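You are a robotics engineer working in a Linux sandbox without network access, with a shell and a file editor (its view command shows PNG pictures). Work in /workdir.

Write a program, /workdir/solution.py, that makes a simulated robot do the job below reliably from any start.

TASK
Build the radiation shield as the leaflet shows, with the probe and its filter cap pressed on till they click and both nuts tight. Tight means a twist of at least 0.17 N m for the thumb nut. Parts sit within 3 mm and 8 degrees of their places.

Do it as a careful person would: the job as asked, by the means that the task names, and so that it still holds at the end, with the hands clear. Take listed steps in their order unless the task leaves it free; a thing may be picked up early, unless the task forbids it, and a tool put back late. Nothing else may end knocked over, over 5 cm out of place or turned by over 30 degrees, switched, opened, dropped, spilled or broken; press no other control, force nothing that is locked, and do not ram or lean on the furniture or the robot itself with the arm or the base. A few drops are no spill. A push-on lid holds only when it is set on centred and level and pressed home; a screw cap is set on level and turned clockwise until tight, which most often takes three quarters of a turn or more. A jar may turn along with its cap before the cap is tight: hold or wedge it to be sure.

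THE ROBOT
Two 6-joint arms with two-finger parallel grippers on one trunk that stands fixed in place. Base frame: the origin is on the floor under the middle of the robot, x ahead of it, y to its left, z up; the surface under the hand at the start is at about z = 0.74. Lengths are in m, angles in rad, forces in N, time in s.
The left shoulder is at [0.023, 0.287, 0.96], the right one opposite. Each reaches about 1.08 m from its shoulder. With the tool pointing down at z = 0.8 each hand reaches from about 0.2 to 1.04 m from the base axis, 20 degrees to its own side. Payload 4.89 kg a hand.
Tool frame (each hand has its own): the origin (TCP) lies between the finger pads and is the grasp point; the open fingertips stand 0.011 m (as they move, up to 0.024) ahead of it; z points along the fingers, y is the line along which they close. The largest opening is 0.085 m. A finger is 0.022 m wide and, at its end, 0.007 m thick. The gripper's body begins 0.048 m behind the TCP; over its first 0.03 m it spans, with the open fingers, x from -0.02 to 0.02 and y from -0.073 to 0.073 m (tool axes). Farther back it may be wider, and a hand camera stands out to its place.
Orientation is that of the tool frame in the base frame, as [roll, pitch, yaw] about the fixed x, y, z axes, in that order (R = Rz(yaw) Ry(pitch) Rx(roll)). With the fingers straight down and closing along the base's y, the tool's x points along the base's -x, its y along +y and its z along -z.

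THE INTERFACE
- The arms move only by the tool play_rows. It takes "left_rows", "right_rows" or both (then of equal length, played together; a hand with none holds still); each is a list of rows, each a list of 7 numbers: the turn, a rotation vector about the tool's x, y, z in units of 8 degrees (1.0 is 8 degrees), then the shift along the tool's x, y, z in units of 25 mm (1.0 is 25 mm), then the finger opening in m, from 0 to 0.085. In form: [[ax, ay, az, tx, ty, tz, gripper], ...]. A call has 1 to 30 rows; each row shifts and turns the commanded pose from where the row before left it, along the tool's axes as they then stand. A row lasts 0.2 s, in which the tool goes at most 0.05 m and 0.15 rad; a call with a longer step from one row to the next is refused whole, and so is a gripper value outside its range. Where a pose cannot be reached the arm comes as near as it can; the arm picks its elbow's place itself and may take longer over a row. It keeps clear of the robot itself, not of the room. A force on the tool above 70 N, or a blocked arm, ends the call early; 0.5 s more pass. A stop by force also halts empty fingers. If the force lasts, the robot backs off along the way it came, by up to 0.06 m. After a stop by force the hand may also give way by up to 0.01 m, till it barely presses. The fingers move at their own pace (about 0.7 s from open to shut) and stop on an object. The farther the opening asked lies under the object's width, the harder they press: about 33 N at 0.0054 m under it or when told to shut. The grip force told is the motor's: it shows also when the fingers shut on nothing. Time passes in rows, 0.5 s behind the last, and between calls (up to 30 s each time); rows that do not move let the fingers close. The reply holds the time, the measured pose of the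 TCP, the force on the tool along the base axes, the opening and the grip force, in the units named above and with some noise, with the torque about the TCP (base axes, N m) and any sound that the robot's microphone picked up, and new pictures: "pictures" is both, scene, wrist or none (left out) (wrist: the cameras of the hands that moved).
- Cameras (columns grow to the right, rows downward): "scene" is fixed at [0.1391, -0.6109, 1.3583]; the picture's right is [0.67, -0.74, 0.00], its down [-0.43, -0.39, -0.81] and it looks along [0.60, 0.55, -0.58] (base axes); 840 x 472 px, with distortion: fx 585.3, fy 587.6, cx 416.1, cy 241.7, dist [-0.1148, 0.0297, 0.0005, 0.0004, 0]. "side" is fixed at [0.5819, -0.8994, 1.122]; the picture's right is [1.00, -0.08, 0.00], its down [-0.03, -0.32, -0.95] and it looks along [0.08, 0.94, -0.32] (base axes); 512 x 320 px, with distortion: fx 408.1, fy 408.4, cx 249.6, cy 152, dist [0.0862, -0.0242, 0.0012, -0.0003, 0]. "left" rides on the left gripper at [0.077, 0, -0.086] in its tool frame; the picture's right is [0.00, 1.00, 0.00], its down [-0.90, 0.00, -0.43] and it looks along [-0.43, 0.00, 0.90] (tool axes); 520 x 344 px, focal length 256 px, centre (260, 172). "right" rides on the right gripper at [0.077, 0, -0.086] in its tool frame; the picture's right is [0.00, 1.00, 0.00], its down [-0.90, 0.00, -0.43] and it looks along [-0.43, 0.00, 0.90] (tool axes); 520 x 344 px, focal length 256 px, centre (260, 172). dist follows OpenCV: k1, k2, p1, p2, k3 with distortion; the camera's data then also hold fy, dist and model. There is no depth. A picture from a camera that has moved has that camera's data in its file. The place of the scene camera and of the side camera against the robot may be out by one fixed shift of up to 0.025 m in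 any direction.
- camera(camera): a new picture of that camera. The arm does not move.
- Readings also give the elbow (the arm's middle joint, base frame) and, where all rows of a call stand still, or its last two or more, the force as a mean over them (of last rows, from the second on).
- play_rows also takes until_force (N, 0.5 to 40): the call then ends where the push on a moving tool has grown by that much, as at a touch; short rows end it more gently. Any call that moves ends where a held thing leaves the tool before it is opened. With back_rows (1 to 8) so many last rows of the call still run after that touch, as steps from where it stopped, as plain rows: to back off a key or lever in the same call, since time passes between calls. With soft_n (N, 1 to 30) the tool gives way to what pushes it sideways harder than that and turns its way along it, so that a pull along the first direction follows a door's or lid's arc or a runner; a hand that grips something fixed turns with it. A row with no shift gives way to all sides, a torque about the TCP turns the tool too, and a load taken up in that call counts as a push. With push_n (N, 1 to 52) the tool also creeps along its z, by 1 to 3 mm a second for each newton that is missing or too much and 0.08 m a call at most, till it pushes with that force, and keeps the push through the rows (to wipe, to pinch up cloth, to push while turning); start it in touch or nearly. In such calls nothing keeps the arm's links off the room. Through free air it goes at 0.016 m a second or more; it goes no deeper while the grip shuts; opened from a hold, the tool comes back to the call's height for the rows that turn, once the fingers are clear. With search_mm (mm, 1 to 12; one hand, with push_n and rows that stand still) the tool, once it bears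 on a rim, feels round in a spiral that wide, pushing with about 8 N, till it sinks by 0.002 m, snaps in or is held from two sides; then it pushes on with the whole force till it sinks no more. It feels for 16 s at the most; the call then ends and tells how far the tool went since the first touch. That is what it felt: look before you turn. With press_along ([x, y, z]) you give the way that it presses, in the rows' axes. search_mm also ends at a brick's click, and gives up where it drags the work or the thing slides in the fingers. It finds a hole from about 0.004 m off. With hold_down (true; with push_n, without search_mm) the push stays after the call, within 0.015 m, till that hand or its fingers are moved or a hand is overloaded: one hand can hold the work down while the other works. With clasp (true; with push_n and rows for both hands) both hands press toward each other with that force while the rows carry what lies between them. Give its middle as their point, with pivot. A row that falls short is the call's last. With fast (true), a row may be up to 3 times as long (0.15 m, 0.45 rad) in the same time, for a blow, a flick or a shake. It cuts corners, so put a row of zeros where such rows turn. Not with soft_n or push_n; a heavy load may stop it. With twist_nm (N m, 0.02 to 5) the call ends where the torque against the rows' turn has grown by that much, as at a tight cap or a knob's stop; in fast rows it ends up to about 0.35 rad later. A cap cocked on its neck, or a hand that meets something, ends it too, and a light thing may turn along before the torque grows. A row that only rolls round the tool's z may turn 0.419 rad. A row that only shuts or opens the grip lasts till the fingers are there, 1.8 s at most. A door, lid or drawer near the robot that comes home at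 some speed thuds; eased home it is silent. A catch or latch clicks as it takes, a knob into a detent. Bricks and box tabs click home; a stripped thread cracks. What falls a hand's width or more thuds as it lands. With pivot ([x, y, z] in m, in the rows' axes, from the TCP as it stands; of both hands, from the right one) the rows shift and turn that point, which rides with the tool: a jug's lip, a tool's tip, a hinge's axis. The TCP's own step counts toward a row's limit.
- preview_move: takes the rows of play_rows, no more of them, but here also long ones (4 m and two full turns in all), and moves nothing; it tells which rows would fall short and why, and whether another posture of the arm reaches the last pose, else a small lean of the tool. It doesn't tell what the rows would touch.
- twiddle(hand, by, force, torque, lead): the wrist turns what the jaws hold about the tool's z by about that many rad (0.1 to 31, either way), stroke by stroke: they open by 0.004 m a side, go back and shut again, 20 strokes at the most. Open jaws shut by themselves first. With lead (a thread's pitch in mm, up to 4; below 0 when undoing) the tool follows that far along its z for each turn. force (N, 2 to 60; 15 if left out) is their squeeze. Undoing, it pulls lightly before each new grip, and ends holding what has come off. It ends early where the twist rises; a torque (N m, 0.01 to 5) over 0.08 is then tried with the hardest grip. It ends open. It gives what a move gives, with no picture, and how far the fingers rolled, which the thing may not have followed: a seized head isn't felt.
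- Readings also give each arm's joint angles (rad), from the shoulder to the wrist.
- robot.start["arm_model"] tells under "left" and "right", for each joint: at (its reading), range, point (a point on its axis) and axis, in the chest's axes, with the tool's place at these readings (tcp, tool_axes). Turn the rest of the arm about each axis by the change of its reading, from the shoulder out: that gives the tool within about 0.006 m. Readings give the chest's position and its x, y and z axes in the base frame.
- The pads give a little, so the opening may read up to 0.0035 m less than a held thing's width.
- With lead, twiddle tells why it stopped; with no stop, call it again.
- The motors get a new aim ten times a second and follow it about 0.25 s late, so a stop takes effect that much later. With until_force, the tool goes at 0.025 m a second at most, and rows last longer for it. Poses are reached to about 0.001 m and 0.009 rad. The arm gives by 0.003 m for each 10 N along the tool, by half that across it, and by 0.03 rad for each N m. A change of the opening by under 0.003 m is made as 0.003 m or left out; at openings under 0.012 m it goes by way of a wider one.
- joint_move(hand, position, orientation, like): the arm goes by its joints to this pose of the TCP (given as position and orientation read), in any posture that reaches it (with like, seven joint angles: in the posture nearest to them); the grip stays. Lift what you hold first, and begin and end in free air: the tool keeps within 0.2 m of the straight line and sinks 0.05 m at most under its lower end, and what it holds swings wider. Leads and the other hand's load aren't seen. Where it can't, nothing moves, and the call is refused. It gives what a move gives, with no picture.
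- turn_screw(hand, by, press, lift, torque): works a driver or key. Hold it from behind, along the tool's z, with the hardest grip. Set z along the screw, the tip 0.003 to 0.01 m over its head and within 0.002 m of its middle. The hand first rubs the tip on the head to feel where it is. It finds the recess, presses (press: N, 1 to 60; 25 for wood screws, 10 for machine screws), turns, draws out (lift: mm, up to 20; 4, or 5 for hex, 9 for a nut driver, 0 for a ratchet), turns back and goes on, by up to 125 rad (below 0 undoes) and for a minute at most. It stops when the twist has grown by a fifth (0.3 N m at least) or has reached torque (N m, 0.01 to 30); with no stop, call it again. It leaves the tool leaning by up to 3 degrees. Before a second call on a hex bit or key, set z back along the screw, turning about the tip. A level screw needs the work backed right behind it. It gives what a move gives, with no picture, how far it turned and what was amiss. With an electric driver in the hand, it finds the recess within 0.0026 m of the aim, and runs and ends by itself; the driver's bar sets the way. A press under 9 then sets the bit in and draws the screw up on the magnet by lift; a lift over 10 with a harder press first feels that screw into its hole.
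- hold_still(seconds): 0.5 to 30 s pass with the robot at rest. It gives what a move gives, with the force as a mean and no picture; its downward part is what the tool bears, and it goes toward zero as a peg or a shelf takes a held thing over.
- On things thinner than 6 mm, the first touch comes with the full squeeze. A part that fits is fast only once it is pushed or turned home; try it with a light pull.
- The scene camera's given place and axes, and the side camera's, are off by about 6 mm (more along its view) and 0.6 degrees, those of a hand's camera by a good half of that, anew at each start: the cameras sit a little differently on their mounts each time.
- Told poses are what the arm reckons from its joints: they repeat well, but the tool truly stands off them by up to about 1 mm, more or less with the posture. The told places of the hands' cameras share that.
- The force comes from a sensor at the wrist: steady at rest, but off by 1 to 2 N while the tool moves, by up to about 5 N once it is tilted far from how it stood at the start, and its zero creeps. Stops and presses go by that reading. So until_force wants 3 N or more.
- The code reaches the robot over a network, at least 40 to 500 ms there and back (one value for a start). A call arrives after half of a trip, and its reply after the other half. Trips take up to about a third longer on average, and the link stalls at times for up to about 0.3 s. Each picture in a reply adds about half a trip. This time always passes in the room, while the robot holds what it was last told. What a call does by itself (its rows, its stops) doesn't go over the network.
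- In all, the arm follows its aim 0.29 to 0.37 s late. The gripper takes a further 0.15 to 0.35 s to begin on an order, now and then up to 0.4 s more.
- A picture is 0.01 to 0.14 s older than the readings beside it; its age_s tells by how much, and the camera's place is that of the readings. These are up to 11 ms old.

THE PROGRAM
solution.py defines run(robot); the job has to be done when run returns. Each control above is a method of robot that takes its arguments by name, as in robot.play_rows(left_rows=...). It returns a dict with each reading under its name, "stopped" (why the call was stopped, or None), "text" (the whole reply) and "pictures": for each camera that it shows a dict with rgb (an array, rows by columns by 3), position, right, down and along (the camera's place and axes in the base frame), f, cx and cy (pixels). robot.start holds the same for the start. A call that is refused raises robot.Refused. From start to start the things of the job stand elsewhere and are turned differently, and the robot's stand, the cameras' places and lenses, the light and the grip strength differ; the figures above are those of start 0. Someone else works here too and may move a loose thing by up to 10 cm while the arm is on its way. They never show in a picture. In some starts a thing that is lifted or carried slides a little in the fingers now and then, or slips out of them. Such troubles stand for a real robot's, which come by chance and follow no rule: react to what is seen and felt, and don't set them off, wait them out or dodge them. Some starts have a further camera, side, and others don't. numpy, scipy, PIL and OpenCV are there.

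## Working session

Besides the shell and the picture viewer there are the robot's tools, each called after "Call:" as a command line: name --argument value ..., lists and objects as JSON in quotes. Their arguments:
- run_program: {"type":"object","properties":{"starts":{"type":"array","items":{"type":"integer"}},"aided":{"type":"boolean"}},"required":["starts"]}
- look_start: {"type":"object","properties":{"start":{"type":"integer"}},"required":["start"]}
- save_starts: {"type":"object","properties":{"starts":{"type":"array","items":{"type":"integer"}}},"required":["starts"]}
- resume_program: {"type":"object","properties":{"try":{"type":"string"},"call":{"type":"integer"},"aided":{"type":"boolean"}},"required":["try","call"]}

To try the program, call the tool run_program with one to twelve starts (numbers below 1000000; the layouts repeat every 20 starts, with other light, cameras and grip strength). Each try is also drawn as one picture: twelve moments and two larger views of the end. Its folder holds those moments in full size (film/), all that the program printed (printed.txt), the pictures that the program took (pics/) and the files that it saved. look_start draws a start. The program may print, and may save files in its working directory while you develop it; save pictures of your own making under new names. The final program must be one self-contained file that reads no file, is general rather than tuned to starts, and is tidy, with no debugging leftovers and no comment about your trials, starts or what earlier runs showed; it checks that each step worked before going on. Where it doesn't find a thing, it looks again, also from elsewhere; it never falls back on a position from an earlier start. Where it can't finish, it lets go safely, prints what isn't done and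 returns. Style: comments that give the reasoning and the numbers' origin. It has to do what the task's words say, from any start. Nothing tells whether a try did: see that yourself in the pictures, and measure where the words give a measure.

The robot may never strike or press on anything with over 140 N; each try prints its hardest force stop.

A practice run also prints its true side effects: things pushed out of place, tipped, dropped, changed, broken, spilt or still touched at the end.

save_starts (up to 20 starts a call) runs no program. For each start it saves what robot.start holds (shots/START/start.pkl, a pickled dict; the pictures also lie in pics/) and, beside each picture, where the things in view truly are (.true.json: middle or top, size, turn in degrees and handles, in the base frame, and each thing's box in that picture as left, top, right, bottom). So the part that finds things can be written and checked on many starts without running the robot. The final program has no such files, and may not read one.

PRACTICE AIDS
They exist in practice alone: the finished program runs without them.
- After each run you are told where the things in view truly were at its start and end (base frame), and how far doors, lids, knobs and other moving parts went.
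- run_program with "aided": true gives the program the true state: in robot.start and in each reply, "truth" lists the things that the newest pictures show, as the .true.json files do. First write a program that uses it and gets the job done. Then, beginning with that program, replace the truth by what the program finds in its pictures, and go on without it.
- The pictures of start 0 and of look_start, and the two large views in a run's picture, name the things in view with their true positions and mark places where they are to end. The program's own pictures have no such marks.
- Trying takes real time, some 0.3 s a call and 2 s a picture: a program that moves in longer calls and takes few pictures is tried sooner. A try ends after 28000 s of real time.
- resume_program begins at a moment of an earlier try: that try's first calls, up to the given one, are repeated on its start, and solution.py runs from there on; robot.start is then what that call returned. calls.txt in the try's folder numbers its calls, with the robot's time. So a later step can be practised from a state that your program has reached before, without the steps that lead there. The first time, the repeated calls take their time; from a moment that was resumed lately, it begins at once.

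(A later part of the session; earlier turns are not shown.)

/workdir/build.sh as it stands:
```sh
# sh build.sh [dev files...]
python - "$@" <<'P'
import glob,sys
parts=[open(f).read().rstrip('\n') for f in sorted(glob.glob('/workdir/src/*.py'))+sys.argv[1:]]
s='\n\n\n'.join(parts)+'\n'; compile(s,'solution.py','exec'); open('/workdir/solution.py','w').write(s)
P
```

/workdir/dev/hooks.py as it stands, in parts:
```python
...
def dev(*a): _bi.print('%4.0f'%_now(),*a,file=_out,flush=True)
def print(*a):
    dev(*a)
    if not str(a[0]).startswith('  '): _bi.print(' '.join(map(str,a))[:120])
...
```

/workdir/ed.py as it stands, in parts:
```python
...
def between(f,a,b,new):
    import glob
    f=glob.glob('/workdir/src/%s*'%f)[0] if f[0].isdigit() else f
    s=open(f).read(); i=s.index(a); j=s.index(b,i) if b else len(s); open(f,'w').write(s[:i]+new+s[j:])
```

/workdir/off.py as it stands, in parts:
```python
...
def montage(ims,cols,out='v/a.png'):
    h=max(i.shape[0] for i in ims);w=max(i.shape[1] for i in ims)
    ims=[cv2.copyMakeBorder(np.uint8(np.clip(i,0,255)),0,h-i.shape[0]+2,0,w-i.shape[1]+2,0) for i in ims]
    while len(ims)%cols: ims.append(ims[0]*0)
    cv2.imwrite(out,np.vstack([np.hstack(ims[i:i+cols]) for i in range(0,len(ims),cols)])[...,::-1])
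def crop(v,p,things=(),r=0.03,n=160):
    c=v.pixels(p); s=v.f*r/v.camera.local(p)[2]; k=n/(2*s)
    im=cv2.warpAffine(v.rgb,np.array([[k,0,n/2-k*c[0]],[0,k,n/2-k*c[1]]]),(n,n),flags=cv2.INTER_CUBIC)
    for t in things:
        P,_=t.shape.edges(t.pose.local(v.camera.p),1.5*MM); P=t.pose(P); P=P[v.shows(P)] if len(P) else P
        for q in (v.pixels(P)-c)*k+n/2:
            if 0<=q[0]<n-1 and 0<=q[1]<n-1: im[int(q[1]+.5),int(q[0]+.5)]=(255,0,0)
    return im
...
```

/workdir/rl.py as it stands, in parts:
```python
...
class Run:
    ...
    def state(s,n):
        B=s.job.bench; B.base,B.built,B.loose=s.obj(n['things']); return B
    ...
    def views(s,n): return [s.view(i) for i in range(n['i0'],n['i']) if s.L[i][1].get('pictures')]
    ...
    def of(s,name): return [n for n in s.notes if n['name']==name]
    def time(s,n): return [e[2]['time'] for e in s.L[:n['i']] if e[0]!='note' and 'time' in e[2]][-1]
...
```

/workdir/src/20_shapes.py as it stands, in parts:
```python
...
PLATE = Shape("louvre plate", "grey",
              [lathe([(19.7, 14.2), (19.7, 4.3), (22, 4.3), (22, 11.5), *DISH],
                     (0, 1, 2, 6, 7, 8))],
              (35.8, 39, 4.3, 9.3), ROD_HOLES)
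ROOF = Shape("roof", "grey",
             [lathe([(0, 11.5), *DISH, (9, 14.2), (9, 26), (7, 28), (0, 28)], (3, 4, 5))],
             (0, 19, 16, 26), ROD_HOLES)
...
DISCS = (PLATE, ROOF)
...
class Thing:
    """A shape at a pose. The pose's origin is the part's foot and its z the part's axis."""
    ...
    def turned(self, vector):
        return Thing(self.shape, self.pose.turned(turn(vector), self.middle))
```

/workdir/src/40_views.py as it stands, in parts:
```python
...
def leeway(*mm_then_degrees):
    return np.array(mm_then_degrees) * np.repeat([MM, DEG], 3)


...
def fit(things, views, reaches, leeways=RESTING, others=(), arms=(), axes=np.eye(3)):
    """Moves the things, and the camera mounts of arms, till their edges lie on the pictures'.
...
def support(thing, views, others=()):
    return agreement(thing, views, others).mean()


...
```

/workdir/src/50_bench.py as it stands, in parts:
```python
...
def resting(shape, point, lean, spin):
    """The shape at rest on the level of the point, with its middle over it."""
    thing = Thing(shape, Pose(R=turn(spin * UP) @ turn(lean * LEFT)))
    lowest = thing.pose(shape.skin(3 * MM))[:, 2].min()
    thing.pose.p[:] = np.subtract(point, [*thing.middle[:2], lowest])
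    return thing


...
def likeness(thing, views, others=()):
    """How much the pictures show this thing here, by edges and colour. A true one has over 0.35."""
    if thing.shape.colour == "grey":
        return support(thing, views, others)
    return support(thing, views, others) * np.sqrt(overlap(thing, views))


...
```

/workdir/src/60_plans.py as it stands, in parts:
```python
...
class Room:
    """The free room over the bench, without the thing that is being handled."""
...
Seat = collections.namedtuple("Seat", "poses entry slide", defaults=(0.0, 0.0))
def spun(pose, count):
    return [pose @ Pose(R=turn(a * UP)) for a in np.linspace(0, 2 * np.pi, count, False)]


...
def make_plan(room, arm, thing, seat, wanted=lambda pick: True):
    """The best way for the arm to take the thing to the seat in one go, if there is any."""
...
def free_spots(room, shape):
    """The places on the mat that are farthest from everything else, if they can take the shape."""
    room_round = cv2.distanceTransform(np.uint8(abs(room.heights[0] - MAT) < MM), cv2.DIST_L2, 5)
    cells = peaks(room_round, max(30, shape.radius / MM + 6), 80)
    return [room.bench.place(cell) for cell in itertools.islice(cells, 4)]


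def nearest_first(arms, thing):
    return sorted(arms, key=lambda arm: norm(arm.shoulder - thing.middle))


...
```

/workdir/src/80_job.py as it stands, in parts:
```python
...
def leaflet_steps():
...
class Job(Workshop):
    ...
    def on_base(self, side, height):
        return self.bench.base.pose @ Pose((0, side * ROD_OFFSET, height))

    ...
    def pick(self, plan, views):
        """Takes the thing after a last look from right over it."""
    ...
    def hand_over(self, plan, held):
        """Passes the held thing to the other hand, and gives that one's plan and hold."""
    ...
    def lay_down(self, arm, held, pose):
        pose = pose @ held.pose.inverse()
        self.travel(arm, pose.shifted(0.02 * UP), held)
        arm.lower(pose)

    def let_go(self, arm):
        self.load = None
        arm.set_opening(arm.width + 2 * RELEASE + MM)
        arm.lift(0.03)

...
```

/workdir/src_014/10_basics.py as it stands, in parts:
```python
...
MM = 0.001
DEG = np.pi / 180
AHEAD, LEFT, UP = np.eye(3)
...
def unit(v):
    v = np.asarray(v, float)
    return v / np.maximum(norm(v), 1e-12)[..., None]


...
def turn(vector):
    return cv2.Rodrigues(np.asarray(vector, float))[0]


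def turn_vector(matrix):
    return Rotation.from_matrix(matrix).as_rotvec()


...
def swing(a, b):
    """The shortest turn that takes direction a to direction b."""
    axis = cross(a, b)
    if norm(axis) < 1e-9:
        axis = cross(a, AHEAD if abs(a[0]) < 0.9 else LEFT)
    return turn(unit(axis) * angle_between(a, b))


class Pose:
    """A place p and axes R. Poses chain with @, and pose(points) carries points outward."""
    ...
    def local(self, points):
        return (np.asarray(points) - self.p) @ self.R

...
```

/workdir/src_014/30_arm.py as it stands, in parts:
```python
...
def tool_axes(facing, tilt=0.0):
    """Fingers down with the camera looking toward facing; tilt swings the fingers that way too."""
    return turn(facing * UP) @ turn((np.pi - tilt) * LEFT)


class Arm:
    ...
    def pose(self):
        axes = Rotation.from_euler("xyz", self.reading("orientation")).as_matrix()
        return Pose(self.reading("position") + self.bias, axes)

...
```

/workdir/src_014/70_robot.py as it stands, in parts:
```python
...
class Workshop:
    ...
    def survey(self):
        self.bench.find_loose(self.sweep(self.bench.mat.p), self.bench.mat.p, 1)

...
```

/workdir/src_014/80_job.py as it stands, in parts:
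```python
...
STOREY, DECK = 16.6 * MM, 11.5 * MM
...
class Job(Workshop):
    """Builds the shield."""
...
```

```bash
cd /workdir && cat src/80_job.py; cat rl.py off.py dev/hooks.py dev/log.py ed.py
```

```text
# ---------------------------------------------------------------------------------------------
# The job
# ---------------------------------------------------------------------------------------------

# A spacer and a plate's deck make one storey; the deck's underside is 11 mm over the plate's foot.
STOREY, DECK = 16.9 * MM, 11 * MM

# The rods are thinner for the length of their thread, and a part can catch on the step below it.
THREAD = 14 * MM

# A part finds its rod from 1.2 mm off under this push, and does not yet shift between the pads.
PUSH = 8.0

# Half as much again as the 0.17 N m that is asked for.
TIGHT = 0.26

# Where to try a part that stands on a rim: twice as aimed, then on a honeycomb of 1.7 mm.
FEELING = [np.zeros(3), np.zeros(3)] + [
    radius * MM * heading((first + step) * DEG)
    for radius, first in ((1.7, 0), (2.9, 30), (3.4, 0)) for step in (0, 180, 60, 240, 120, 300)]


# A step of the leaflet: the part, the side of its rod (0 for the centre), and the heights of its
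# foot over the base plate when it is home, when it meets its rod or socket, and when it has gone as
# far as it goes by itself. The hand may let it go by slide before that.
Step = collections.namedtuple("Step", "name shape side home meets rests slide")


def leaflet_steps():
    yield Step("the probe", PROBE, 0, 1.5 * MM, 12 * MM, 4 * MM, 0)
    yield Step("the filter cap", CAP, 0, 40.5 * MM, 51.6 * MM, 40.5 * MM, 5 * MM)
    for storey in range(5):
        floor, name = storey * STOREY, f"louvre plate {storey + 1}" if storey < 4 else "the roof"
        for side, hand in ((-1, "right"), (1, "left")):
            yield Step(f"the {hand} spacer under {name}", SPACER, side, floor, ROD_LENGTH, floor,
                       ROD_LENGTH - 0.01 - floor)
        deck = floor + SPACER.height
        yield Step(name, PLATE if storey < 4 else ROOF, 0, deck - DECK, ROD_LENGTH - DECK,
                   deck - DECK, ROD_LENGTH - 0.01 - deck)
    for side, hand in ((-1, "right"), (1, "left")):
        yield Step(f"the {hand} thumb nut", NUT, side, 5 * STOREY, ROD_LENGTH, 89 * MM, 0)


class Job(Workshop):
    """Builds the shield."""

    def __init__(self, robot):
        super().__init__(robot)
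        self.load = None                     # the plan under way, and the thing in the hand's axes
        self.placer = None                   # the arm that has set on the part of the present step

    def on_base(self, side, height):
        return self.bench.base.pose @ Pose((0, side * ROD_OFFSET, height))

    def handiness(self, thing):
        """Things that stand upright, free and on top come first, those that gave trouble last."""
        free = min(norm(other.middle - thing.middle) - other.shape.bulk
                   for other in self.bench.things if other is not thing)
        setbacks = sum(norm(pose.p - thing.middle) < 0.04
                       for arm in self.arms for pose in arm.shunned)
        return min(free, 0.04) + 0.03 * thing.pose.z[2] + thing.middle[2] - setbacks

    def choose(self, shape, seat):
        """A plan toward the seat for a thing of this shape, and the close views that it rests on."""
        unchecked, views = set(self.bench.loose), []
        for _ in range(6):
            things = sorted((thing for thing in self.bench.loose if thing.shape is shape),
                            key=lambda thing: 0.012 * (thing in unchecked) - self.handiness(thing))
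            if not things:
                raise Trouble(f"no {shape.name} was found")
            plan = next(filter(None, plans(self.bench, self.arms, things, seat)), None)
            if plan is None:
                break
            if plan.thing not in unchecked:
                return plan, views
            unchecked = set(self.bench.loose) - {plan.thing}
            views = self.inspect(plan.thing)
        for arm in self.arms:
            arm.shunned.clear()
        raise Trouble(f"there is no way to take the {shape.name}")

    def grasp(self, plan, pose):
        """Shuts the hand on the thing at the pose, and gives the thing as it sits in the hand."""
        arm, thing = plan.arm, plan.thing
        arm.lower(pose, 5, 3 * MM)
        if norm(arm.pose.p - pose.p) > 3 * MM:
            raise Trouble(f"something was in the way to the {thing.shape.name}")
        arm.set_opening(0)
        if arm.width < MM or abs(arm.width - plan.width + MM) > 2.5 * MM:
            arm.set_opening(plan.opening)
            raise Trouble(f"the grip missed the {thing.shape.name}")
        # The closing fingers have centred the thing between them.
        landing = (arm.pose.p - pose.p) @ pose.R * (1, 0, 1)
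        return Thing(thing.shape, pose.inverse() @ thing.pose).shifted(-landing)

    def pick(self, plan, views):
        """Takes the thing after a last look from right over it."""
        arm, thing, others = plan.arm, plan.thing, self.bench.things
        arm.opening = plan.opening
        view = self.travel(arm, plan.pick.shifted(0.045 * UP))
        before = thing.middle
        fit([thing], [view] + [v for v in views if v.arm is arm], (3, 2, 1.5), others=others)
        print("   hover", round(support(thing, [view], others), 2), ((thing.middle - before) / MM).round(1))
        if support(thing, [view], others) < 0.35:
            raise Trouble(f"the {thing.shape.name} has moved")
        pose = plan.pick.shifted(thing.middle - before)
        arm.move(pose.shifted(0.025 * UP), 0.01)
        held = self.grasp(plan, pose)
        self.bench.loose.remove(thing)
        return held

    def sight(self, held, view):
        """Corrects by a picture how the thing sits in the hand, and gives it as it was seen."""
        seen, axes = Thing(held.shape, view.tool @ held.pose), view.tool.R
        if held.shape in DISCS:
            firm = loose = leeway(1, 1, 3, 2, 5, 5)
        else:
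            # One picture doesn't tell how far away a small thing is.
            ray = unit(seen.middle - view.camera.p)
            axes = np.c_[unit(cross(axes[:, 1], ray)), axes[:, 1], ray]
            firm, loose = leeway(3, 1, 0.01, 0.01, 0.01, 0.01), leeway(5, 1, 0.01, 0.01, 15, 0.01)
        # It may have slid and swivelled between the pads, but that has to show clearly.
        slid = [seen.turned(angle * DEG * axes[:, 1]).shifted(-sag * MM * UP)
                for angle in (-20, -8, 8, 20) for sag in (0, 4)]
        fit([seen], [view], (4, 3, 2, 2, 1.5), firm, axes=axes)
        fit(slid, [view], (4, 3, 2, 2, 1.5), loose, axes=axes)
        best = max([seen] + slid, key=lambda guess: support(guess, [view]) + 0.17 * (guess is seen))
        print("   sight", round(support(best, [view]), 2), ((view.tool.local(best.middle) - held.middle) / MM).round(1), (turn_vector(view.tool.R.T @ best.pose.R @ held.pose.R.T) / DEG).round(1), round(view.width / MM, 1), round(support(seen, [view]), 2))
        if support(best, [view]) < 0.3:
            raise Trouble(f"the {held.shape.name} has shifted in the hand")
        held.pose = view.tool.inverse() @ best.pose
        return best

    def track_base(self, views, others=()):
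        """The base has some play between its rails, and each push may shift it."""
        bench, before = self.bench, self.bench.base.pose
        fit([bench.base], views, (3, 2, 1.5, 1), SLIDING, [*bench.built, *others])
        print("   base", (bench.base.pose.p / MM).round(1)[:2], round(bearing(bench.base.pose.R[:, 0]) / DEG, 1), round(support(bench.base, views, [*bench.built, *others]), 2), len(views))
        for thing in bench.built:
            thing.pose = bench.base.pose @ before.inverse() @ thing.pose

    def rub(self, arm, radius, twist=0.0, about=UP):
        """Circles with a push of about 4 N, so that a part drops off the step that it rests on."""
        centre = Pose(arm.pose.p - 1.5 * MM * UP, arm.aim.R)
        twisted = centre.turned(turn(twist * UP), about)
        arm.play([twisted.shifted(radius * way) for way in circle(0, 1)] + [centre])

    def slide_down(self, arm, held, bottom):
        """Follows a part down its rod, past the step where the thread ends."""
        for count, (radius, twist) in enumerate(((1, 0), (1.6, 0), (1.1, 1), (1.1, -1))):
            if arm.pose.p[2] - bottom.p[2] > 2.5 * MM:
                self.rub(arm, radius * MM, twist * DEG, arm.aim(held.middle))
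                short = arm.lower(Pose([*arm.aim.p[:2], bottom.p[2]], arm.aim.R), 5, 1.5 * MM)
                print("   rub", count, "short", round(short / MM, 1), ((arm.pose.p - bottom.p)[:2] / MM).round(1))

    def insert(self, plan, held):
        """Lowers the held thing onto its rod or into its socket, feeling round if need be."""
        arm, entry, base = plan.arm, plan.seat.entry, self.bench.base
        goal, arm.clicks = base.pose.inverse() @ plan.goal, 0
        # A chamfer stops a part within 2.5 mm. The probe goes no farther unless it is pressed.
        caught = 0.8 * MM if held.shape is PROBE else 4 * MM
        for count, offset in enumerate(FEELING):
            if count in (0, 1, 8):
                home = base.pose @ goal @ held.pose.inverse()
                view = self.travel(arm, home.shifted((entry + 0.014) * UP), held)
                seen = self.sight(held, view)
                if held.shape not in DISCS:                    # those hide the rods
                    self.track_base([view], [seen])
            # A thing can only slide in the pads' plane, so that direction is tried first.
            home = base.pose @ goal @ held.pose.inverse()
            home = home.shifted(turn((bearing(home.R[:, 1]) + np.pi / 2) * UP) @ offset)
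            bottom = home.shifted(plan.drop * UP)
            if Room(self.bench).arm_gap(arm, bottom, plan.width, 1) < 0:
                raise Trouble(f"the {held.shape.name} sits too crooked in the hand")
            for height in (7 * MM, 4 * MM):
                arm.move(home.shifted((entry + height) * UP), 0.01)
            depth = entry - plan.drop - arm.lower(bottom, PUSH, 1.5 * MM)
            print("   try", count, "depth", round(depth / MM, 1), "short", round((entry - plan.drop - depth) / MM, 1), ((arm.pose.p - home.p)[:2] / MM).round(1), arm.reading("force"))
            if depth > caught:
                if entry > THREAD:
                    self.slide_down(arm, held, bottom)
                return
            arm.lift(9 * MM)
        raise Trouble(f"the {held.shape.name} did not go on")

    def hand_over(self, plan, held):
        """Passes the held thing to the other hand, and gives that one's plan and hold."""
        giver, relay, back = plan.arm, plan.relay, Pose(-0.06 * UP)
        taker, thing, grip = relay.arm, relay.thing, plan.goal.inverse() @ relay.pick
        view = self.travel(giver, plan.goal @ held.pose.inverse(), held)
        thing.pose = self.sight(held, view).pose
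        taker.opening = relay.opening
        taker.move(thing.pose @ grip @ back @ back)
        try:
            taker.move(thing.pose @ grip @ back, 0.02, rest=2, pictures="wrist")
            fit([thing], [View(taker)], (4, 3, 2, 1.5), leeway(3, 3, 3, 1, 1, 1))
            print("   taker", round(support(thing, [View(taker)]), 2), ((thing.pose.p - (view.tool @ held.pose).p) / MM).round(1))
            taker.move(thing.pose @ grip @ Pose(-0.025 * UP), 0.01)
            self.load = relay, self.grasp(relay, thing.pose @ grip)
            giver.set_opening(giver.width + 2 * RELEASE)
            giver.move(giver.aim @ back, 0.005)
        finally:
            taker.move(taker.aim @ back @ back, 0.01)
        return self.load

    def lay_down(self, arm, held, pose):
        pose = pose @ held.pose.inverse()
        self.travel(arm, pose.shifted(0.02 * UP), held)
        arm.lower(pose)

    def let_go(self, arm):
        self.load = None
        arm.set_opening(arm.width + 2 * RELEASE + MM)
        arm.lift(0.03)

    def bring(self, shape, seat):
        """Sets a thing of this shape on the seat, by way of the mat if need be. Gives the arm."""
        for _ in range(6):
            plan, views = self.choose(shape, seat)
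            try:
                held = self.pick(plan, views)
                self.load = plan, held
                if plan.relay:
                    plan, held = self.hand_over(plan, held)
                if plan.seat is seat:
                    self.insert(plan, held)
                else:
                    self.lay_down(plan.arm, held, plan.goal.shifted(plan.drop * UP))
                self.let_go(plan.arm)
            except Trouble:
                plan.arm.shunned.append(plan.pick)
                raise
            if plan.seat is seat:
                return plan.arm
            self.bench.loose.append(Thing(held.shape, plan.goal))
        raise Trouble(f"the {shape.name} would not lie as it was laid")

    def find_built(self, step, part):
        """Looks from two sides for the part, from its home up. Tells whether it is home."""
        bench, arm = self.bench, self.placer
        arm.opening = WIDEST
        middle = self.on_base(step.side, step.home + step.shape.height / 2).p
        views = [view for facing in (-35 * DEG, 35 * DEG)
                 for view in self.look(arm, middle, facing, 45 * DEG, 0.19 + step.shape.radius)]
        if not views:
            raise Trouble(f"the {step.shape.name} cannot be seen")
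        part.pose = self.on_base(step.side, step.rests)
        self.track_base(views)
        others = [thing for thing in bench.things if thing is not part]
        guesses = [Thing(step.shape, self.on_base(step.side, height))
                   for height in np.arange(step.home, step.meets + 3 * MM, 5 * MM)]
        if step.shape in DISCS:
            # Caught on both rods' steps, a disc swings about the line between them.
            caught = Thing(step.shape, self.on_base(0, step.meets - THREAD))
            guesses += [Thing(step.shape, caught.pose.turned(
                turn(angle * DEG * caught.pose.R[:, 1]), caught.pose(DECK * UP)))
                for angle in (-21, -14, -7, 7, 14, 21)]
        fit(guesses, views, (4, 3, 2, 1.5), leeway(1, 1, 4, 3, 3, 1), others)
        scores = [likeness(guess, views, others) for guess in guesses]
        part.pose = guesses[np.argmax(scores)].pose
        print("   built", step.shape.name, ((part.pose.p - self.on_base(step.side, step.home).p) / MM).round(1), round(angle_between(part.pose.z, UP) / DEG, 1), np.round(scores, 2)[:3], np.round(max(scores[3:] + [0]), 2), len(views))
        if max(scores) < 0.25:
            bench.built.remove(part)
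            self.placer = None
            raise Trouble(f"the {step.shape.name} is not where it was let go")
        return (part.pose.p[2] < BASE_TOP + step.home + 2.5 * MM
                and angle_between(part.pose.z, UP) < (3 if step.shape in DISCS else 7) * DEG)

    def touch(self, point, opening, depth):
        """Sets the fingertips on the point, which may give way by the depth."""
        arm = self.placer
        arm.opening = opening
        # Turned so, the hand passes between the rods.
        outward = bearing(point - arm.shoulder)
        facing = outward + wrap(bearing(self.bench.base.pose.R[:, 1]) - outward, np.pi)
        pose = Pose(point + fingertip(opening) * UP, tool_axes(facing))
        self.travel(arm, pose.shifted(0.025 * UP))
        arm.lower(pose.shifted(-depth * UP))

    def tap(self, step, part):
        """Frees a part that hangs, with the fingertips astride the rod where it is highest."""
        side = step.side or -np.sign(part.pose.z @ self.bench.base.pose.R[:, 1])
        self.touch(self.on_base(side, ROD_LENGTH - 0.01).p, 0.01, 0.04)
        for radius in (1.2 * MM, 1.8 * MM):
            self.rub(self.placer, radius)

    def press(self, part):
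        """Presses the probe by its shoulder, or the cap by its top, harder till it clicks."""
        arm = self.placer
        height, opening = (38 * MM, 9.5 * MM) if part.shape is PROBE else (CAP.height, 0)
        self.touch(part.pose(height * UP), opening, 3 * MM)
        # Push fits take 45 N at the most: what bears more without a click was home before.
        for force in (15, 25, 35, 45, 52):
            arm.play([arm.aim] * 8, push_n=force)
            if arm.clicks:
                break

    def tighten(self, step):
        """Runs the nut down its six turns of thread, till it bears on the roof."""
        arm = self.placer
        arm.opening = 34 * MM
        # The fingertips circle just over the roof's knob, and are set back up as they follow down.
        knob = step.home - PLATE.height + ROOF.height
        lowest = self.on_base(step.side, knob + 0.5 * MM + fingertip(2 * NUT.radius)).p
        start = arm.rolled(lowest + 2 * MM * UP, -UP, 0)
        self.travel(arm, start.shifted(0.03 * UP))
        arm.lower(start)
        rolled, stops = 0, 0
        for _ in range(8):
            arm.reply = self.robot.twiddle(hand=arm.side, by=12, torque=TIGHT, lead=1)
            arm.aim, arm.opening = arm.pose, arm.width
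            rolled += arm.reply["fingers rolled"]
            stops = stops + 1 if "twist" in (arm.reply["stopped"] or "") else 0
            print("   tw", arm.reply["stopped"], arm.reply["fingers rolled"], ((arm.pose.p - lowest) / MM).round(1))
            # An early stop may be a finger that has met something, and has to repeat itself.
            if stops > (rolled < 30):
                return
            arm.move(Pose(start.p, arm.aim.R))
        raise Trouble("the thumb nut did not get tight")

    def mount(self, step):
        """Does one step of the leaflet, or what is left of it after a trouble."""
        if self.placer is None:
            poses = spun(self.on_base(step.side, step.rests), 2 if step.shape in DISCS else 24)
            self.placer = self.bring(step.shape, Seat(poses, step.meets - step.rests, step.slide))
            # Till it has been seen, the hands keep clear of the highest place where it may be.
            self.bench.built.append(Thing(step.shape, self.on_base(step.side, step.meets)))
        part, fastened = self.bench.built[-1], step.shape not in (PROBE, CAP, NUT)
        for _ in range(4):
            if self.find_built(step, part) and fastened:
                self.placer = None
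                return
            if step.shape is NUT:
                self.tighten(step)
            elif step.shape in (PROBE, CAP):
                self.press(part)
            else:
                self.tap(step, part)
            self.placer.lift(0.03)
            fastened = True
        raise Trouble(f"the {step.shape.name} does not go home")

    def put_back(self):
        """Lays what a hand still holds back where it was taken from."""
        if self.load:
            plan, held = self.load
            if plan.arm.width > plan.width / 2:
                self.lay_down(plan.arm, held, plan.thing.pose)
            self.let_go(plan.arm)

    def recover(self):
        self.put_back()
        if self.bench and self.placer is None:
            self.survey()

    def retire(self):
        self.put_back()
        self.make_way(None)

    def attempt(self, name, action):
        """Tries the action till it works, and tells whether it did."""
        for count in range(6):
            try:
                if count:
                    self.recover()
                action()
                return True
            except (Trouble, self.robot.Refused) as trouble:
                print(f"Trouble with {name}: {trouble}.")
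        return False


def run(robot):
    job, steps = Job(robot), list(leaflet_steps())
    if job.attempt("finding the kit", job.explore):
        while steps and job.attempt(steps[0].name, functools.partial(job.mount, steps[0])):
            steps.pop(0)
    job.attempt("clearing the hands", job.retire)
    if steps:
        print("Not done: " + ", ".join(step.name for step in steps) + ".")
    else:
        print("The shield is built.")
exec(open('off.py').read())
SH={k.name:k for k in (SPACER,PLATE,ROOF,PROBE,CAP,NUT,RING,BASE)}
TN={SPACER:'rod spacer',PLATE:'louvre plate',ROOF:'shield roof',PROBE:'air probe',CAP:'filter cap',NUT:'thumb nut',BASE:'shield base'}
class Run:
    def __init__(s,name):
        s.dir=glob.glob('runs/'+name.replace('_','_start'))[0]; s.name=name; s.L=readlog(s.dir); r=Fake(); r.start=s.L[0][2]; s.job=Job(r); s.arms={a.side:a for a in s.job.arms}
        s.notes=[dict(e[2][1],i=i) for i,e in enumerate(s.L) if e[0]=='note']
        ex=[n for n in s.notes if n['name']=='explore'][0]
        for k,(p,R,b) in ex['cal'].items(): s.arms[k].mount=Pose(p,R); s.arms[k].bias=b
        if 'bench' in ex:
            b=ex['bench']; B=s.job.bench=Bench(b['corner']+np.array([*Bench.CELLS,0])*MM/2); B.mat=s.obj(b['mat']); B.mat_half=b['mat_half']; B.fixed=b['fixed']; B.open=b['open']; s.state(ex)
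    def state(s,n):
        B=s.job.bench; B.base,B.built,B.loose=s.obj(n['things']); return B
    def view(s,i):
        n,kw,rep,_=s.L[i]; a=s.arms['left' if 'left_rows' in kw else 'right']; a.reply=rep; a.aim=a.pose; v=View(a); v.index=i; v.reply=rep; return v
    def views(s,n): return [s.view(i) for i in range(n['i0'],n['i']) if s.L[i][1].get('pictures')]
    def obj(s,x):
        if isinstance(x,tuple):
            return {'Pose':lambda:Pose(x[1],x[2]),'Thing':lambda:Thing(SH[x[1]],Pose(x[2],x[3])),'Arm':lambda:s.arms[x[1]],'View':lambda:s.view(x[1]),'Shape':lambda:SH[x[1]]}[x[0]]()
        if isinstance(x,list): return [s.obj(v) for v in x]
        if isinstance(x,dict): f=Fake(); f.__dict__={k:s.obj(v) for k,v in x.items()}; return f
        return x
    def of(s,name): return [n for n in s.notes if n['name']==name]
    def time(s,n): return [e[2]['time'] for e in s.L[:n['i']] if e[0]!='note' and 'time' in e[2]][-1]
def true_near(rep,shape,p):
    T=rep.get('truth') or []; T=T['things'] if isinstance(T,dict) else T
    c=[t for t in T if t['name']==TN[shape] and norm(t['centre']-p)<.025]
    return min(c,key=lambda t:norm(t['centre']-p)) if c else None
def label(im,t): im=im.copy(); cv2.putText(im,t,(2,11),0,0.4,(255,255,0),1); return im
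# offline helpers: load the sources and replay logged pictures as Views
import os; os.environ['OMP_NUM_THREADS']='1'
import glob,pickle,json,time,sys
for _f in sorted(glob.glob('/workdir/src/*.py')): exec(compile(open(_f).read(),_f,'exec'))
np.set_printoptions(precision=2,suppress=True,linewidth=190)
def readlog(run):
    f=open(run+'/log.pkl','rb'); out=[]
    while True:
        try: out.append(pickle.load(f))
        except Exception: return out
class Fake: pass
def load(run):
    L=readlog(run); r=Fake(); r.start=L[0][2]; arms={h:Arm(r,h) for h in('left','right')}; V=[]
    for i,(n,kw,rep,t) in enumerate(L):
        if n=='play_rows' and kw.get('pictures'):
            a=arms['left' if 'left_rows' in kw else 'right']; a.reply=rep; v=View(a); v.tag=L[i+1][2][0] if i+1<len(L) and L[i+1][0]=='note' else ''; v.i=i; v.reply=rep; V.append(v)
    return arms,V
def survey_run(s): return 'runs/%s_start%d'%('010' if s<10 else '011',s)
def truth(s):
    T={}
    for f in glob.glob(f'shots/{s%20}/pics/*.true.json'):
        for t in json.load(open(f))['things']: T[(t['name'],*t['centre'])]=t
    return list(T.values())
def montage(ims,cols,out='v/a.png'):
    h=max(i.shape[0] for i in ims);w=max(i.shape[1] for i in ims)
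    ims=[cv2.copyMakeBorder(np.uint8(np.clip(i,0,255)),0,h-i.shape[0]+2,0,w-i.shape[1]+2,0) for i in ims]
    while len(ims)%cols: ims.append(ims[0]*0)
    cv2.imwrite(out,np.vstack([np.hstack(ims[i:i+cols]) for i in range(0,len(ims),cols)])[...,::-1])
def crop(v,p,things=(),r=0.03,n=160):
    c=v.pixels(p); s=v.f*r/v.camera.local(p)[2]; k=n/(2*s)
    im=cv2.warpAffine(v.rgb,np.array([[k,0,n/2-k*c[0]],[0,k,n/2-k*c[1]]]),(n,n),flags=cv2.INTER_CUBIC)
    for t in things:
        P,_=t.shape.edges(t.pose.local(v.camera.p),1.5*MM); P=t.pose(P); P=P[v.shows(P)] if len(P) else P
        for q in (v.pixels(P)-c)*k+n/2:
            if 0<=q[0]<n-1 and 0<=q[1]<n-1: im[int(q[1]+.5),int(q[0]+.5)]=(255,0,0)
    return im
def rgbmosaic(B,V,h=MAT):
    tot=np.zeros((*B.CELLS,4),np.float32)
    for v in V:
        pts=B.grid+(h-MAT)*UP
        w=np.clip(1-(norm((pts-v.camera.p)[...,:2])/0.28)**2,0,1)**4
        tot+=w[...,None]*sample(np.float32(np.dstack([v.rgb,v.free])*v.free[...,None]),v.pixels(pts),cv2.INTER_LINEAR)
    return np.uint8(np.clip(tot[...,:3]/(tot[...,3:]+1e-6),0,255)).copy()
import builtins as _bi
_out=open('dev.txt','w'); _R=[None]
def _now():
    return _R[0]._now if _R[0] else 0
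def dev(*a): _bi.print('%4.0f'%_now(),*a,file=_out,flush=True)
def print(*a):
    dev(*a)
    if not str(a[0]).startswith('  '): _bi.print(' '.join(map(str,a))[:120])
def _plain(x):
    if isinstance(x,Pose): return ('Pose',x.p,x.R)
    if isinstance(x,Thing): return ('Thing',x.shape.name,x.pose.p,x.pose.R)
    if isinstance(x,Arm): return ('Arm',x.side)
    if isinstance(x,View): return ('View',x.index)
    if isinstance(x,Shape): return ('Shape',x.name)
    if hasattr(x,'_asdict'): return {k:_plain(v) for k,v in x._asdict().items()}
    if isinstance(x,(list,tuple)): return [_plain(v) for v in x]
    if isinstance(x,(int,float,str,np.ndarray,np.generic,type(None))): return x
    return str(type(x))
_vi=View.__init__
def _vinit(s,arm): _vi(s,arm); s.index=_R[0]._last
View.__init__=_vinit
def _desc(p):
    g=p.thing.pose.inverse()@p.pick; tool=p.goal@g; o,w,lo,hi=p.thing.shape.wall; c=p.pick.local(p.thing.pose((lo+hi)/2*UP))
    return '%s %s at %s lean %d t%d>%d az%d x%d d%.0f g%.0f dr%.0f'%(p.thing.shape.name,p.arm.side,(p.thing.middle/MM).round(0),angle_between(p.thing.pose.z,UP)/DEG+.5,np.arcsin(-p.pick.R[2,0])/DEG,np.arcsin(-tool.R[2,0])/DEG,bearing(-tool.R[:,0])/DEG,round(c[0]/MM),(fingertip(p.width)-c[2])/MM,(p.opening-p.width)/2/MM,p.drop/MM)
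def _hook(cls,name):
    f=getattr(cls,name,None)
    if f is None: return
    def g(s,*a,**k):
        before=_plain(a); i0=_R[0]._n; r=None
        if name=='pick': dev('PICK',_desc(a[0]))
        try:
            r=f(s,*a,**k); return r
        finally:
            b=s.bench
            st=dict(name=name,i0=i0,before=before,after=_plain(a),result=_plain(r),things=_plain([b.base,b.built,b.loose]) if b else None,cal={x.side:(x.mount.p,x.mount.R,x.bias) for x in s.arms})
            if name=='explore' and b:
                st['bench']=dict(corner=b.corner,mat=_plain(b.mat),mat_half=b.mat_half,fixed=b.fixed,open=b.open)
                dev('explored',[sum(t.shape is k for t in b.loose) for k in (SPACER,PLATE,ROOF,PROBE,CAP,NUT,RING)],(b.base.pose.p/MM).round(1),[(x.bias/MM).round(1) for x in s.arms])
            _R[0].note(name,st)
    setattr(cls,name,g)
for _n in ('explore','survey','inspect','pick','sight','insert','find_built','press','tap','tighten','lay_down','hand_over'): _hook(Job,_n)
_run=run
def run(robot):
    _R[0]=Logged(robot); t0=_time.time()
    try: _run(_R[0])
    except Exception: dev(_tb.format_exc()); _bi.print(_tb.format_exc()[-500:])
    print('end sim %.0f real %.0f cpu %.0f'%(_now(),_time.time()-t0,_time.process_time()))
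import pickle as _pk, time as _time, traceback as _tb
np.set_printoptions(precision=4,suppress=True,linewidth=200)
class Logged:
    def __init__(s,robot):
        s._r=robot; s._f=open('log.pkl','wb'); s._t=_time.time(); _pk.dump(('start',{},robot.start,0),s._f); s._n=1; s._now=0; s._last=0
    def __getattr__(s,n):
        a=getattr(s._r,n)
        if n in('start','Refused'): return a
        def f(**kw):
            r=a(**kw); _pk.dump((n,kw,r,_time.time()-s._t),s._f); s._f.flush(); s._last=s._n; s._n+=1; s._now=r.get('time',s._now)
            for l in r['text'].split('\n'):
                if 'heard' in l or 'out of reach' in l or 'leant' in l: dev('   #%d'%s._last,l[:110])
            return r
        return f
    def note(s,*a): _pk.dump(('note',{},a,_time.time()-s._t),s._f); s._f.flush(); s._n+=1
def sub(f,a,b):
    import glob
    f=glob.glob('/workdir/src/%s*'%f)[0] if f[0].isdigit() else f
    s=open(f).read(); assert s.count(a)==1,(f,a,s.count(a)); open(f,'w').write(s.replace(a,b))
def between(f,a,b,new):
    import glob
    f=glob.glob('/workdir/src/%s*'%f)[0] if f[0].isdigit() else f
    s=open(f).read(); i=s.index(a); j=s.index(b,i) if b else len(s); open(f,'w').write(s[:i]+new+s[j:])
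```

```bash
cd /workdir && cat > t2.py <<'E'
exec(open('rl.py').read())
S=list(leaflet_steps()); ims=[]
for nm,k in(('110',2),('105',1)):
  R=Run('014_'+nm); J=R.job
  for n in R.of('find_built')[-k:]:
    B=R.state(n); V=R.views(n)
    for v in V:
        T=v.reply.get('truth') or []; T=T['things'] if isinstance(T,dict) else T
        print(nm,v.reply['time'],[(np.array(t['centre']).round(4),t.get('size'),t.get('turn')) for t in T if t['name']=='louvre plate' and t['centre'][2]>0.812])
        ims.append(crop(v,J.on_base(0,.075).p,[],0.08,300))
montage(ims,2)
E
python t2.py
```

```text
110 1426.8 [(array([ 0.8 , -0.01,  0.83]), [0.109, 0.109, 0.014], None)]
110 1431.2 [(array([ 0.8 , -0.01,  0.83]), [0.109, 0.109, 0.014], None)]
110 1448.1 [(array([ 0.8 , -0.01,  0.83]), [0.109, 0.109, 0.014], None)]
110 1452.5 [(array([ 0.8 , -0.01,  0.83]), [0.109, 0.109, 0.014], None)]
105 1005.0 [(array([ 0.5 , -0.11,  0.83]), [0.109, 0.109, 0.014], None)]
105 1008.3 [(array([ 0.5 , -0.11,  0.83]), [0.109, 0.109, 0.014], None)]
```

View /workdir/v/a.png

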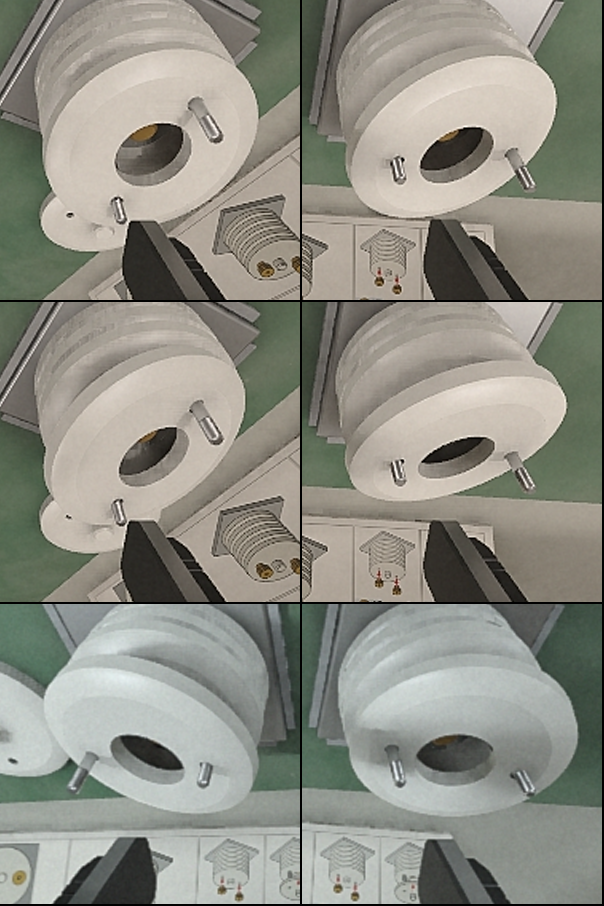

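```bash
cd /workdir && cat > t2.py <<'E'
exec(open('rl.py').read())
S=list(leaflet_steps()); ims=[]
for nm,k in(('110',2),('105',1)):
  R=Run('014_'+nm); J=R.job
  for n in R.of('find_built')[-k:]:
    B=R.state(n); V=R.views(n); G=[]
    for h in (65,72):
      for a in range(-24,25,8):
        for b in range(-16,17,8):
          p=J.on_base(0,h*MM); G.append(Thing(PLATE,p.turned(turn(p.R@np.array([b,a,0])*DEG),p(DECK*UP))))
    t0=time.time(); fit(G,V,(6,4,3,2,1.5),leeway(2,2,5,8,8,1)); sc=np.array([support(g,V) for g in G]); print(time.time()-t0)
    print(sc.reshape(2,7,5).transpose(1,0,2).reshape(7,10))
    g=G[sc.argmax()]; print(nm,B.base.pose.local(g.pose(DECK*UP))/MM,turn_vector(B.base.pose.R.T@g.pose.R)/DEG,[B.base.pose.local(g.pose((0,s*.033,DECK)))/MM for s in(-1,1)])
E
python t2.py
```

```text
1.402944803237915
[[0.21 0.24 0.2  0.17 0.14 0.18 0.2  0.19 0.19 0.17]
 [0.31 0.25 0.21 0.2  0.18 0.24 0.26 0.23 0.18 0.18]
 [0.79 0.79 0.32 0.23 0.16 0.22 0.24 0.25 0.21 0.16]
 [0.79 0.79 0.79 0.25 0.13 0.28 0.27 0.22 0.16 0.14]
 [0.28 0.79 0.3  0.15 0.12 0.25 0.28 0.26 0.17 0.15]
 [0.22 0.23 0.16 0.13 0.13 0.18 0.21 0.18 0.13 0.11]
 [0.16 0.15 0.15 0.12 0.12 0.12 0.15 0.11 0.1  0.11]]
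110 [-0.53 -0.23 77.11] [-10.64  -2.54   0.06] [array([ -0.63, -32.67,  83.2 ]), array([-0.43, 32.2 , 71.02])]
1.335970401763916
[[0.13 0.13 0.12 0.12 0.09 0.16 0.16 0.18 0.16 0.15]
 [0.16 0.19 0.17 0.14 0.11 0.17 0.16 0.16 0.14 0.13]
 [0.18 0.19 0.15 0.14 0.12 0.18 0.2  0.2  0.17 0.15]
 [0.23 0.24 0.2  0.13 0.11 0.21 0.21 0.19 0.19 0.13]
 [0.78 0.77 0.25 0.15 0.09 0.22 0.18 0.2  0.13 0.11]
 [0.78 0.77 0.75 0.14 0.12 0.23 0.24 0.17 0.15 0.13]
 [0.21 0.21 0.19 0.13 0.14 0.18 0.21 0.16 0.14 0.14]]
110 [-0.75 -0.23 77.1 ] [-10.23  11.77  -0.55] [array([ -0.46, -32.71,  82.95]), array([-1.04, 32.24, 71.25])]
1.2930161952972412
[[0.11 0.15 0.17 0.16 0.14 0.15 0.18 0.18 0.16 0.15]
 [0.14 0.14 0.13 0.17 0.19 0.16 0.19 0.18 0.18 0.13]
 [0.14 0.13 0.19 0.25 0.24 0.15 0.18 0.2  0.2  0.17]
 [0.11 0.18 0.24 0.69 0.68 0.16 0.15 0.22 0.2  0.15]
 [0.12 0.14 0.68 0.69 0.69 0.14 0.14 0.2  0.21 0.2 ]
 [0.12 0.13 0.18 0.22 0.17 0.12 0.13 0.18 0.19 0.18]
 [0.11 0.14 0.16 0.14 0.13 0.11 0.1  0.15 0.14 0.12]]
105 [ 0.01  0.56 76.92] [10.12  4.32 -0.18] [array([ -0.31, -31.93,  71.13]), array([ 0.33, 33.05, 82.71])]
```

```bash
cd /workdir && python - <<'E'
from ed import *
between('80',"            # Caught on both rods' steps","        scores = [likeness(guess, views, others) for guess in guesses]\n        part.pose",
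'''            # Hanging by one hole, a disc sags 10 degrees till the other jams; it may also swing.
            guesses += [guess.turned(guess.pose.R @ (sag, sway, 0) * DEG) for guess in guesses[1:]
                        for sag in (-10, 0, 10) for sway in (-12, 0, 12) if sag or sway]
        fit(guesses, views, (5, 4, 3, 2, 1.5), leeway(1, 1, 4, 4, 4, 1), others)
''')
E
python t1.py; cat dev/exp1.py; ls dev; ls runs | tail -15
```

```text
   base [800.3 -10.1] 0.1 0.57 2
   built louvre plate [-0.  -2.3 12.6] 10.9 [0.19 0.23 0.81] 0.81 2
False
   base [800.3 -10.3] 0.1 0.53 2
   built louvre plate [-3.  -2.1 12.8] 15.6 [0.12 0.15 0.24] 0.79 2
False
   base [ 500.6 -109.4] -0.2 0.5 2
   built louvre plate [-0.8  2.4 12.4] 11.0 [0.16 0.21 0.21] 0.69 2
False
True 0.1311185359954834
left [ 0.42 -0.01  1.06] [ 0.63 -0.75 -0.22] [0.77 0.64 0.  ] 0.0957039506564003 | [0.49 0.   1.05] [-0.63  0.75  0.22] [ 0.77  0.64 -0.  ] -0.376646034085173 [0.5  0.16 0.75]
...........
.........................
........................
.......................
True 0.15372943878173828
right [0.41 0.02 1.09] [ 0.63  0.75 -0.22] [-0.59  0.64  0.49] 0.43683233441803804 | [0.47 0.03 1.05] [-0.63 -0.75  0.22] [-0.7   0.67  0.25] 0.07797373325703612 [0.57 0.19 0.75]
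............
..........................
.....................
....................
import os as _os
_S=int(_os.getcwd().split('start')[-1]); _rng=np.random.default_rng(_S)
class _Stop(Exception): pass
def _trials(self,plan,held):
    arm,seat=plan.arm,plan.seat; B=self.bench
    if seat.entry==0: return _insert(self,plan,held)
    rel=B.base.pose.inverse()@plan.goal; b0=B.base.pose.p; nominal=held.pose
    deep=max(plan.drop,seat.entry-0.024)
    for meth,d in _TR.get(held.shape,[])+[('end',0)]:
        v=self.travel(arm,(B.base.pose@rel@held.pose.inverse()).shifted((seat.entry+.014)*UP),held); self.sight(held,v)
        home=B.base.pose@rel@held.pose.inverse(); off=d*MM*heading(_rng.uniform(0,6.28))
        arm.move(home.shifted(off+(seat.entry+3*MM)*UP),0.01,rest=1); real=(arm.pose.p-home.p)[:2]/MM; t0=arm.reply['time']; tgt=home.shifted(off+deep*UP); txt=''
        down=(-UP@arm.aim.R).tolist()
        if meth[0]=='A': arm.lower(tgt,int(meth[1:]),1.5*MM)
        if meth=='F': arm.move(tgt,1.5*MM,until_force=8,soft_n=2)
        if meth in('S','end'):
            if arm.lower(tgt,4,1.5*MM)+deep>seat.entry-5*MM:
                arm.play([arm.aim]*3,push_n=6,search_mm=4,press_along=down); txt=' '.join(l for l in arm.reply['text'].split('\n') if not l.startswith(('left_','right_','time','chest')))[:230]
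        dev('TRIAL',held.shape.name,meth,'off %.1f'%norm(real),real.round(1),'depth %.1f'%((seat.entry-(arm.pose.p-home.p)[2])/MM),'end',((arm.pose.p-home.p)[:2]/MM).round(1),'base',((B.base.pose.p-b0)[:2]/MM).round(1),'held',((held.pose.p-nominal.p)/MM).round(1),'%.0fs'%(arm.reply['time']-t0),txt)
        if meth!='end': arm.move(Pose([*arm.aim.p[:2],home.p[2]+seat.entry+.006],arm.aim.R),.005)
_insert=Job.insert; Job.insert=_trials
_ALL=[('A4',0),('A4',0),('A4',.8),('A4',1.5),('A8',1),('A8',1.5),('A15',1),('A15',1.5),('F',1),('F',1.5),('S',1),('S',1.5),('S',2),('S',3)]
_TR={9:{SPACER:_ALL},10:{PLATE:_ALL},14:{CAP:_ALL},3:{},2:{NUT:[('A4',0),('A4',.8),('A4',1.5),('S',1.5),('S',2.5)]}}[_S]
_steps=Job.steps
def _st(self):
    S=list(_steps(self)); return [S[i] for i in {9:[2],10:[4],14:[0,1],3:[17],2:[17,18]}[_S]]
Job.steps=_st
exp1.py
hooks.py
log.py
survey1.py
013_start10
013_start14
013_start2
013_start3
013_start9
014_start100
014_start102
014_start104
014_start105
014_start108
014_start110
014_start112
014_start117
014_start118
014_start119
```

```bash
cd /workdir && cat > dev/exp2.py <<'E'
import os as _os
_S=int(_os.getcwd().split('start')[-1]) if 'start' in _os.getcwd() else -1
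class _Over(Thing):
    overturned=True
def _plan_flip(room,arms,disc):
    rest=Seat([p for spot in free_spots(room,disc.shape) for p in spun(resting(disc.shape,spot,np.pi,0).pose,8)])
    giver,taker=nearest_first(arms,disc)
    for ahead,slant in itertools.product((0.45,0.4,0.5),(50,130)):
        axes=tool_axes(giver.inward*slant*DEG,77*DEG)@turn(np.pi*AHEAD)
        plan=make_plan(room,giver,disc,Seat(spun(Pose((ahead,0,1.06),axes),12)))
        if plan:
            side=plan.goal.R@(disc.pose.local(plan.pick.p)*(1,1,0))
            relay=make_plan(room,taker,_Over(disc.shape,plan.goal),rest,lambda pick:(disc.shape is ROOF or (pick.p-plan.goal.p)@unit(side)<-0.03))
            if relay: return plan._replace(relay=relay)
def _flip(self,shape):
    d=max((t for t in self.bench.loose if t.shape is shape),key=self.handiness)
    plan=_plan_flip(Room(self.bench,d),self.arms,d)
    held=self.pick(plan,[]); self.load=plan,held
    plan,held=self.hand_over(plan,held)
    self.lay_down(plan.arm,held,plan.goal); self.let_go(plan.arm); dev('FLIPPED'); self.survey()
_EXP={202:PLATE,207:ROOF}
if _S in _EXP:
    _explore=Job.explore
    def _ex(self): _explore(self); _flip(self,_EXP[_S])
    Job.explore=_ex
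    _L=list(leaflet_steps())
    def leaflet_steps(): return [_L[2],_L[3],_L[4]._replace(shape=_EXP[_S])]
E
cat > t2.py <<'E'
exec(open('rl.py').read()); exec(open('dev/exp2.py').read())
R=Run('014_102'); J=R.job; B=J.bench
for sh in DISCS:
    d=max((t for t in B.loose if t.shape is sh),key=J.handiness); p=_plan_flip(Room(B,d),J.arms,d); print(sh.name,p and (p.arm.side,p.relay.goal.p,p.relay.goal.z))
E
python t2.py; sh build.sh dev/log.py dev/hooks.py dev/exp2.py
```

```text
louvre plate ('left', array([0.62, 0.22, 0.76]), array([ 0.,  0., -1.]))
roof ('right', array([ 0.48, -0.19,  0.78]), array([ 0.,  0., -1.]))
```

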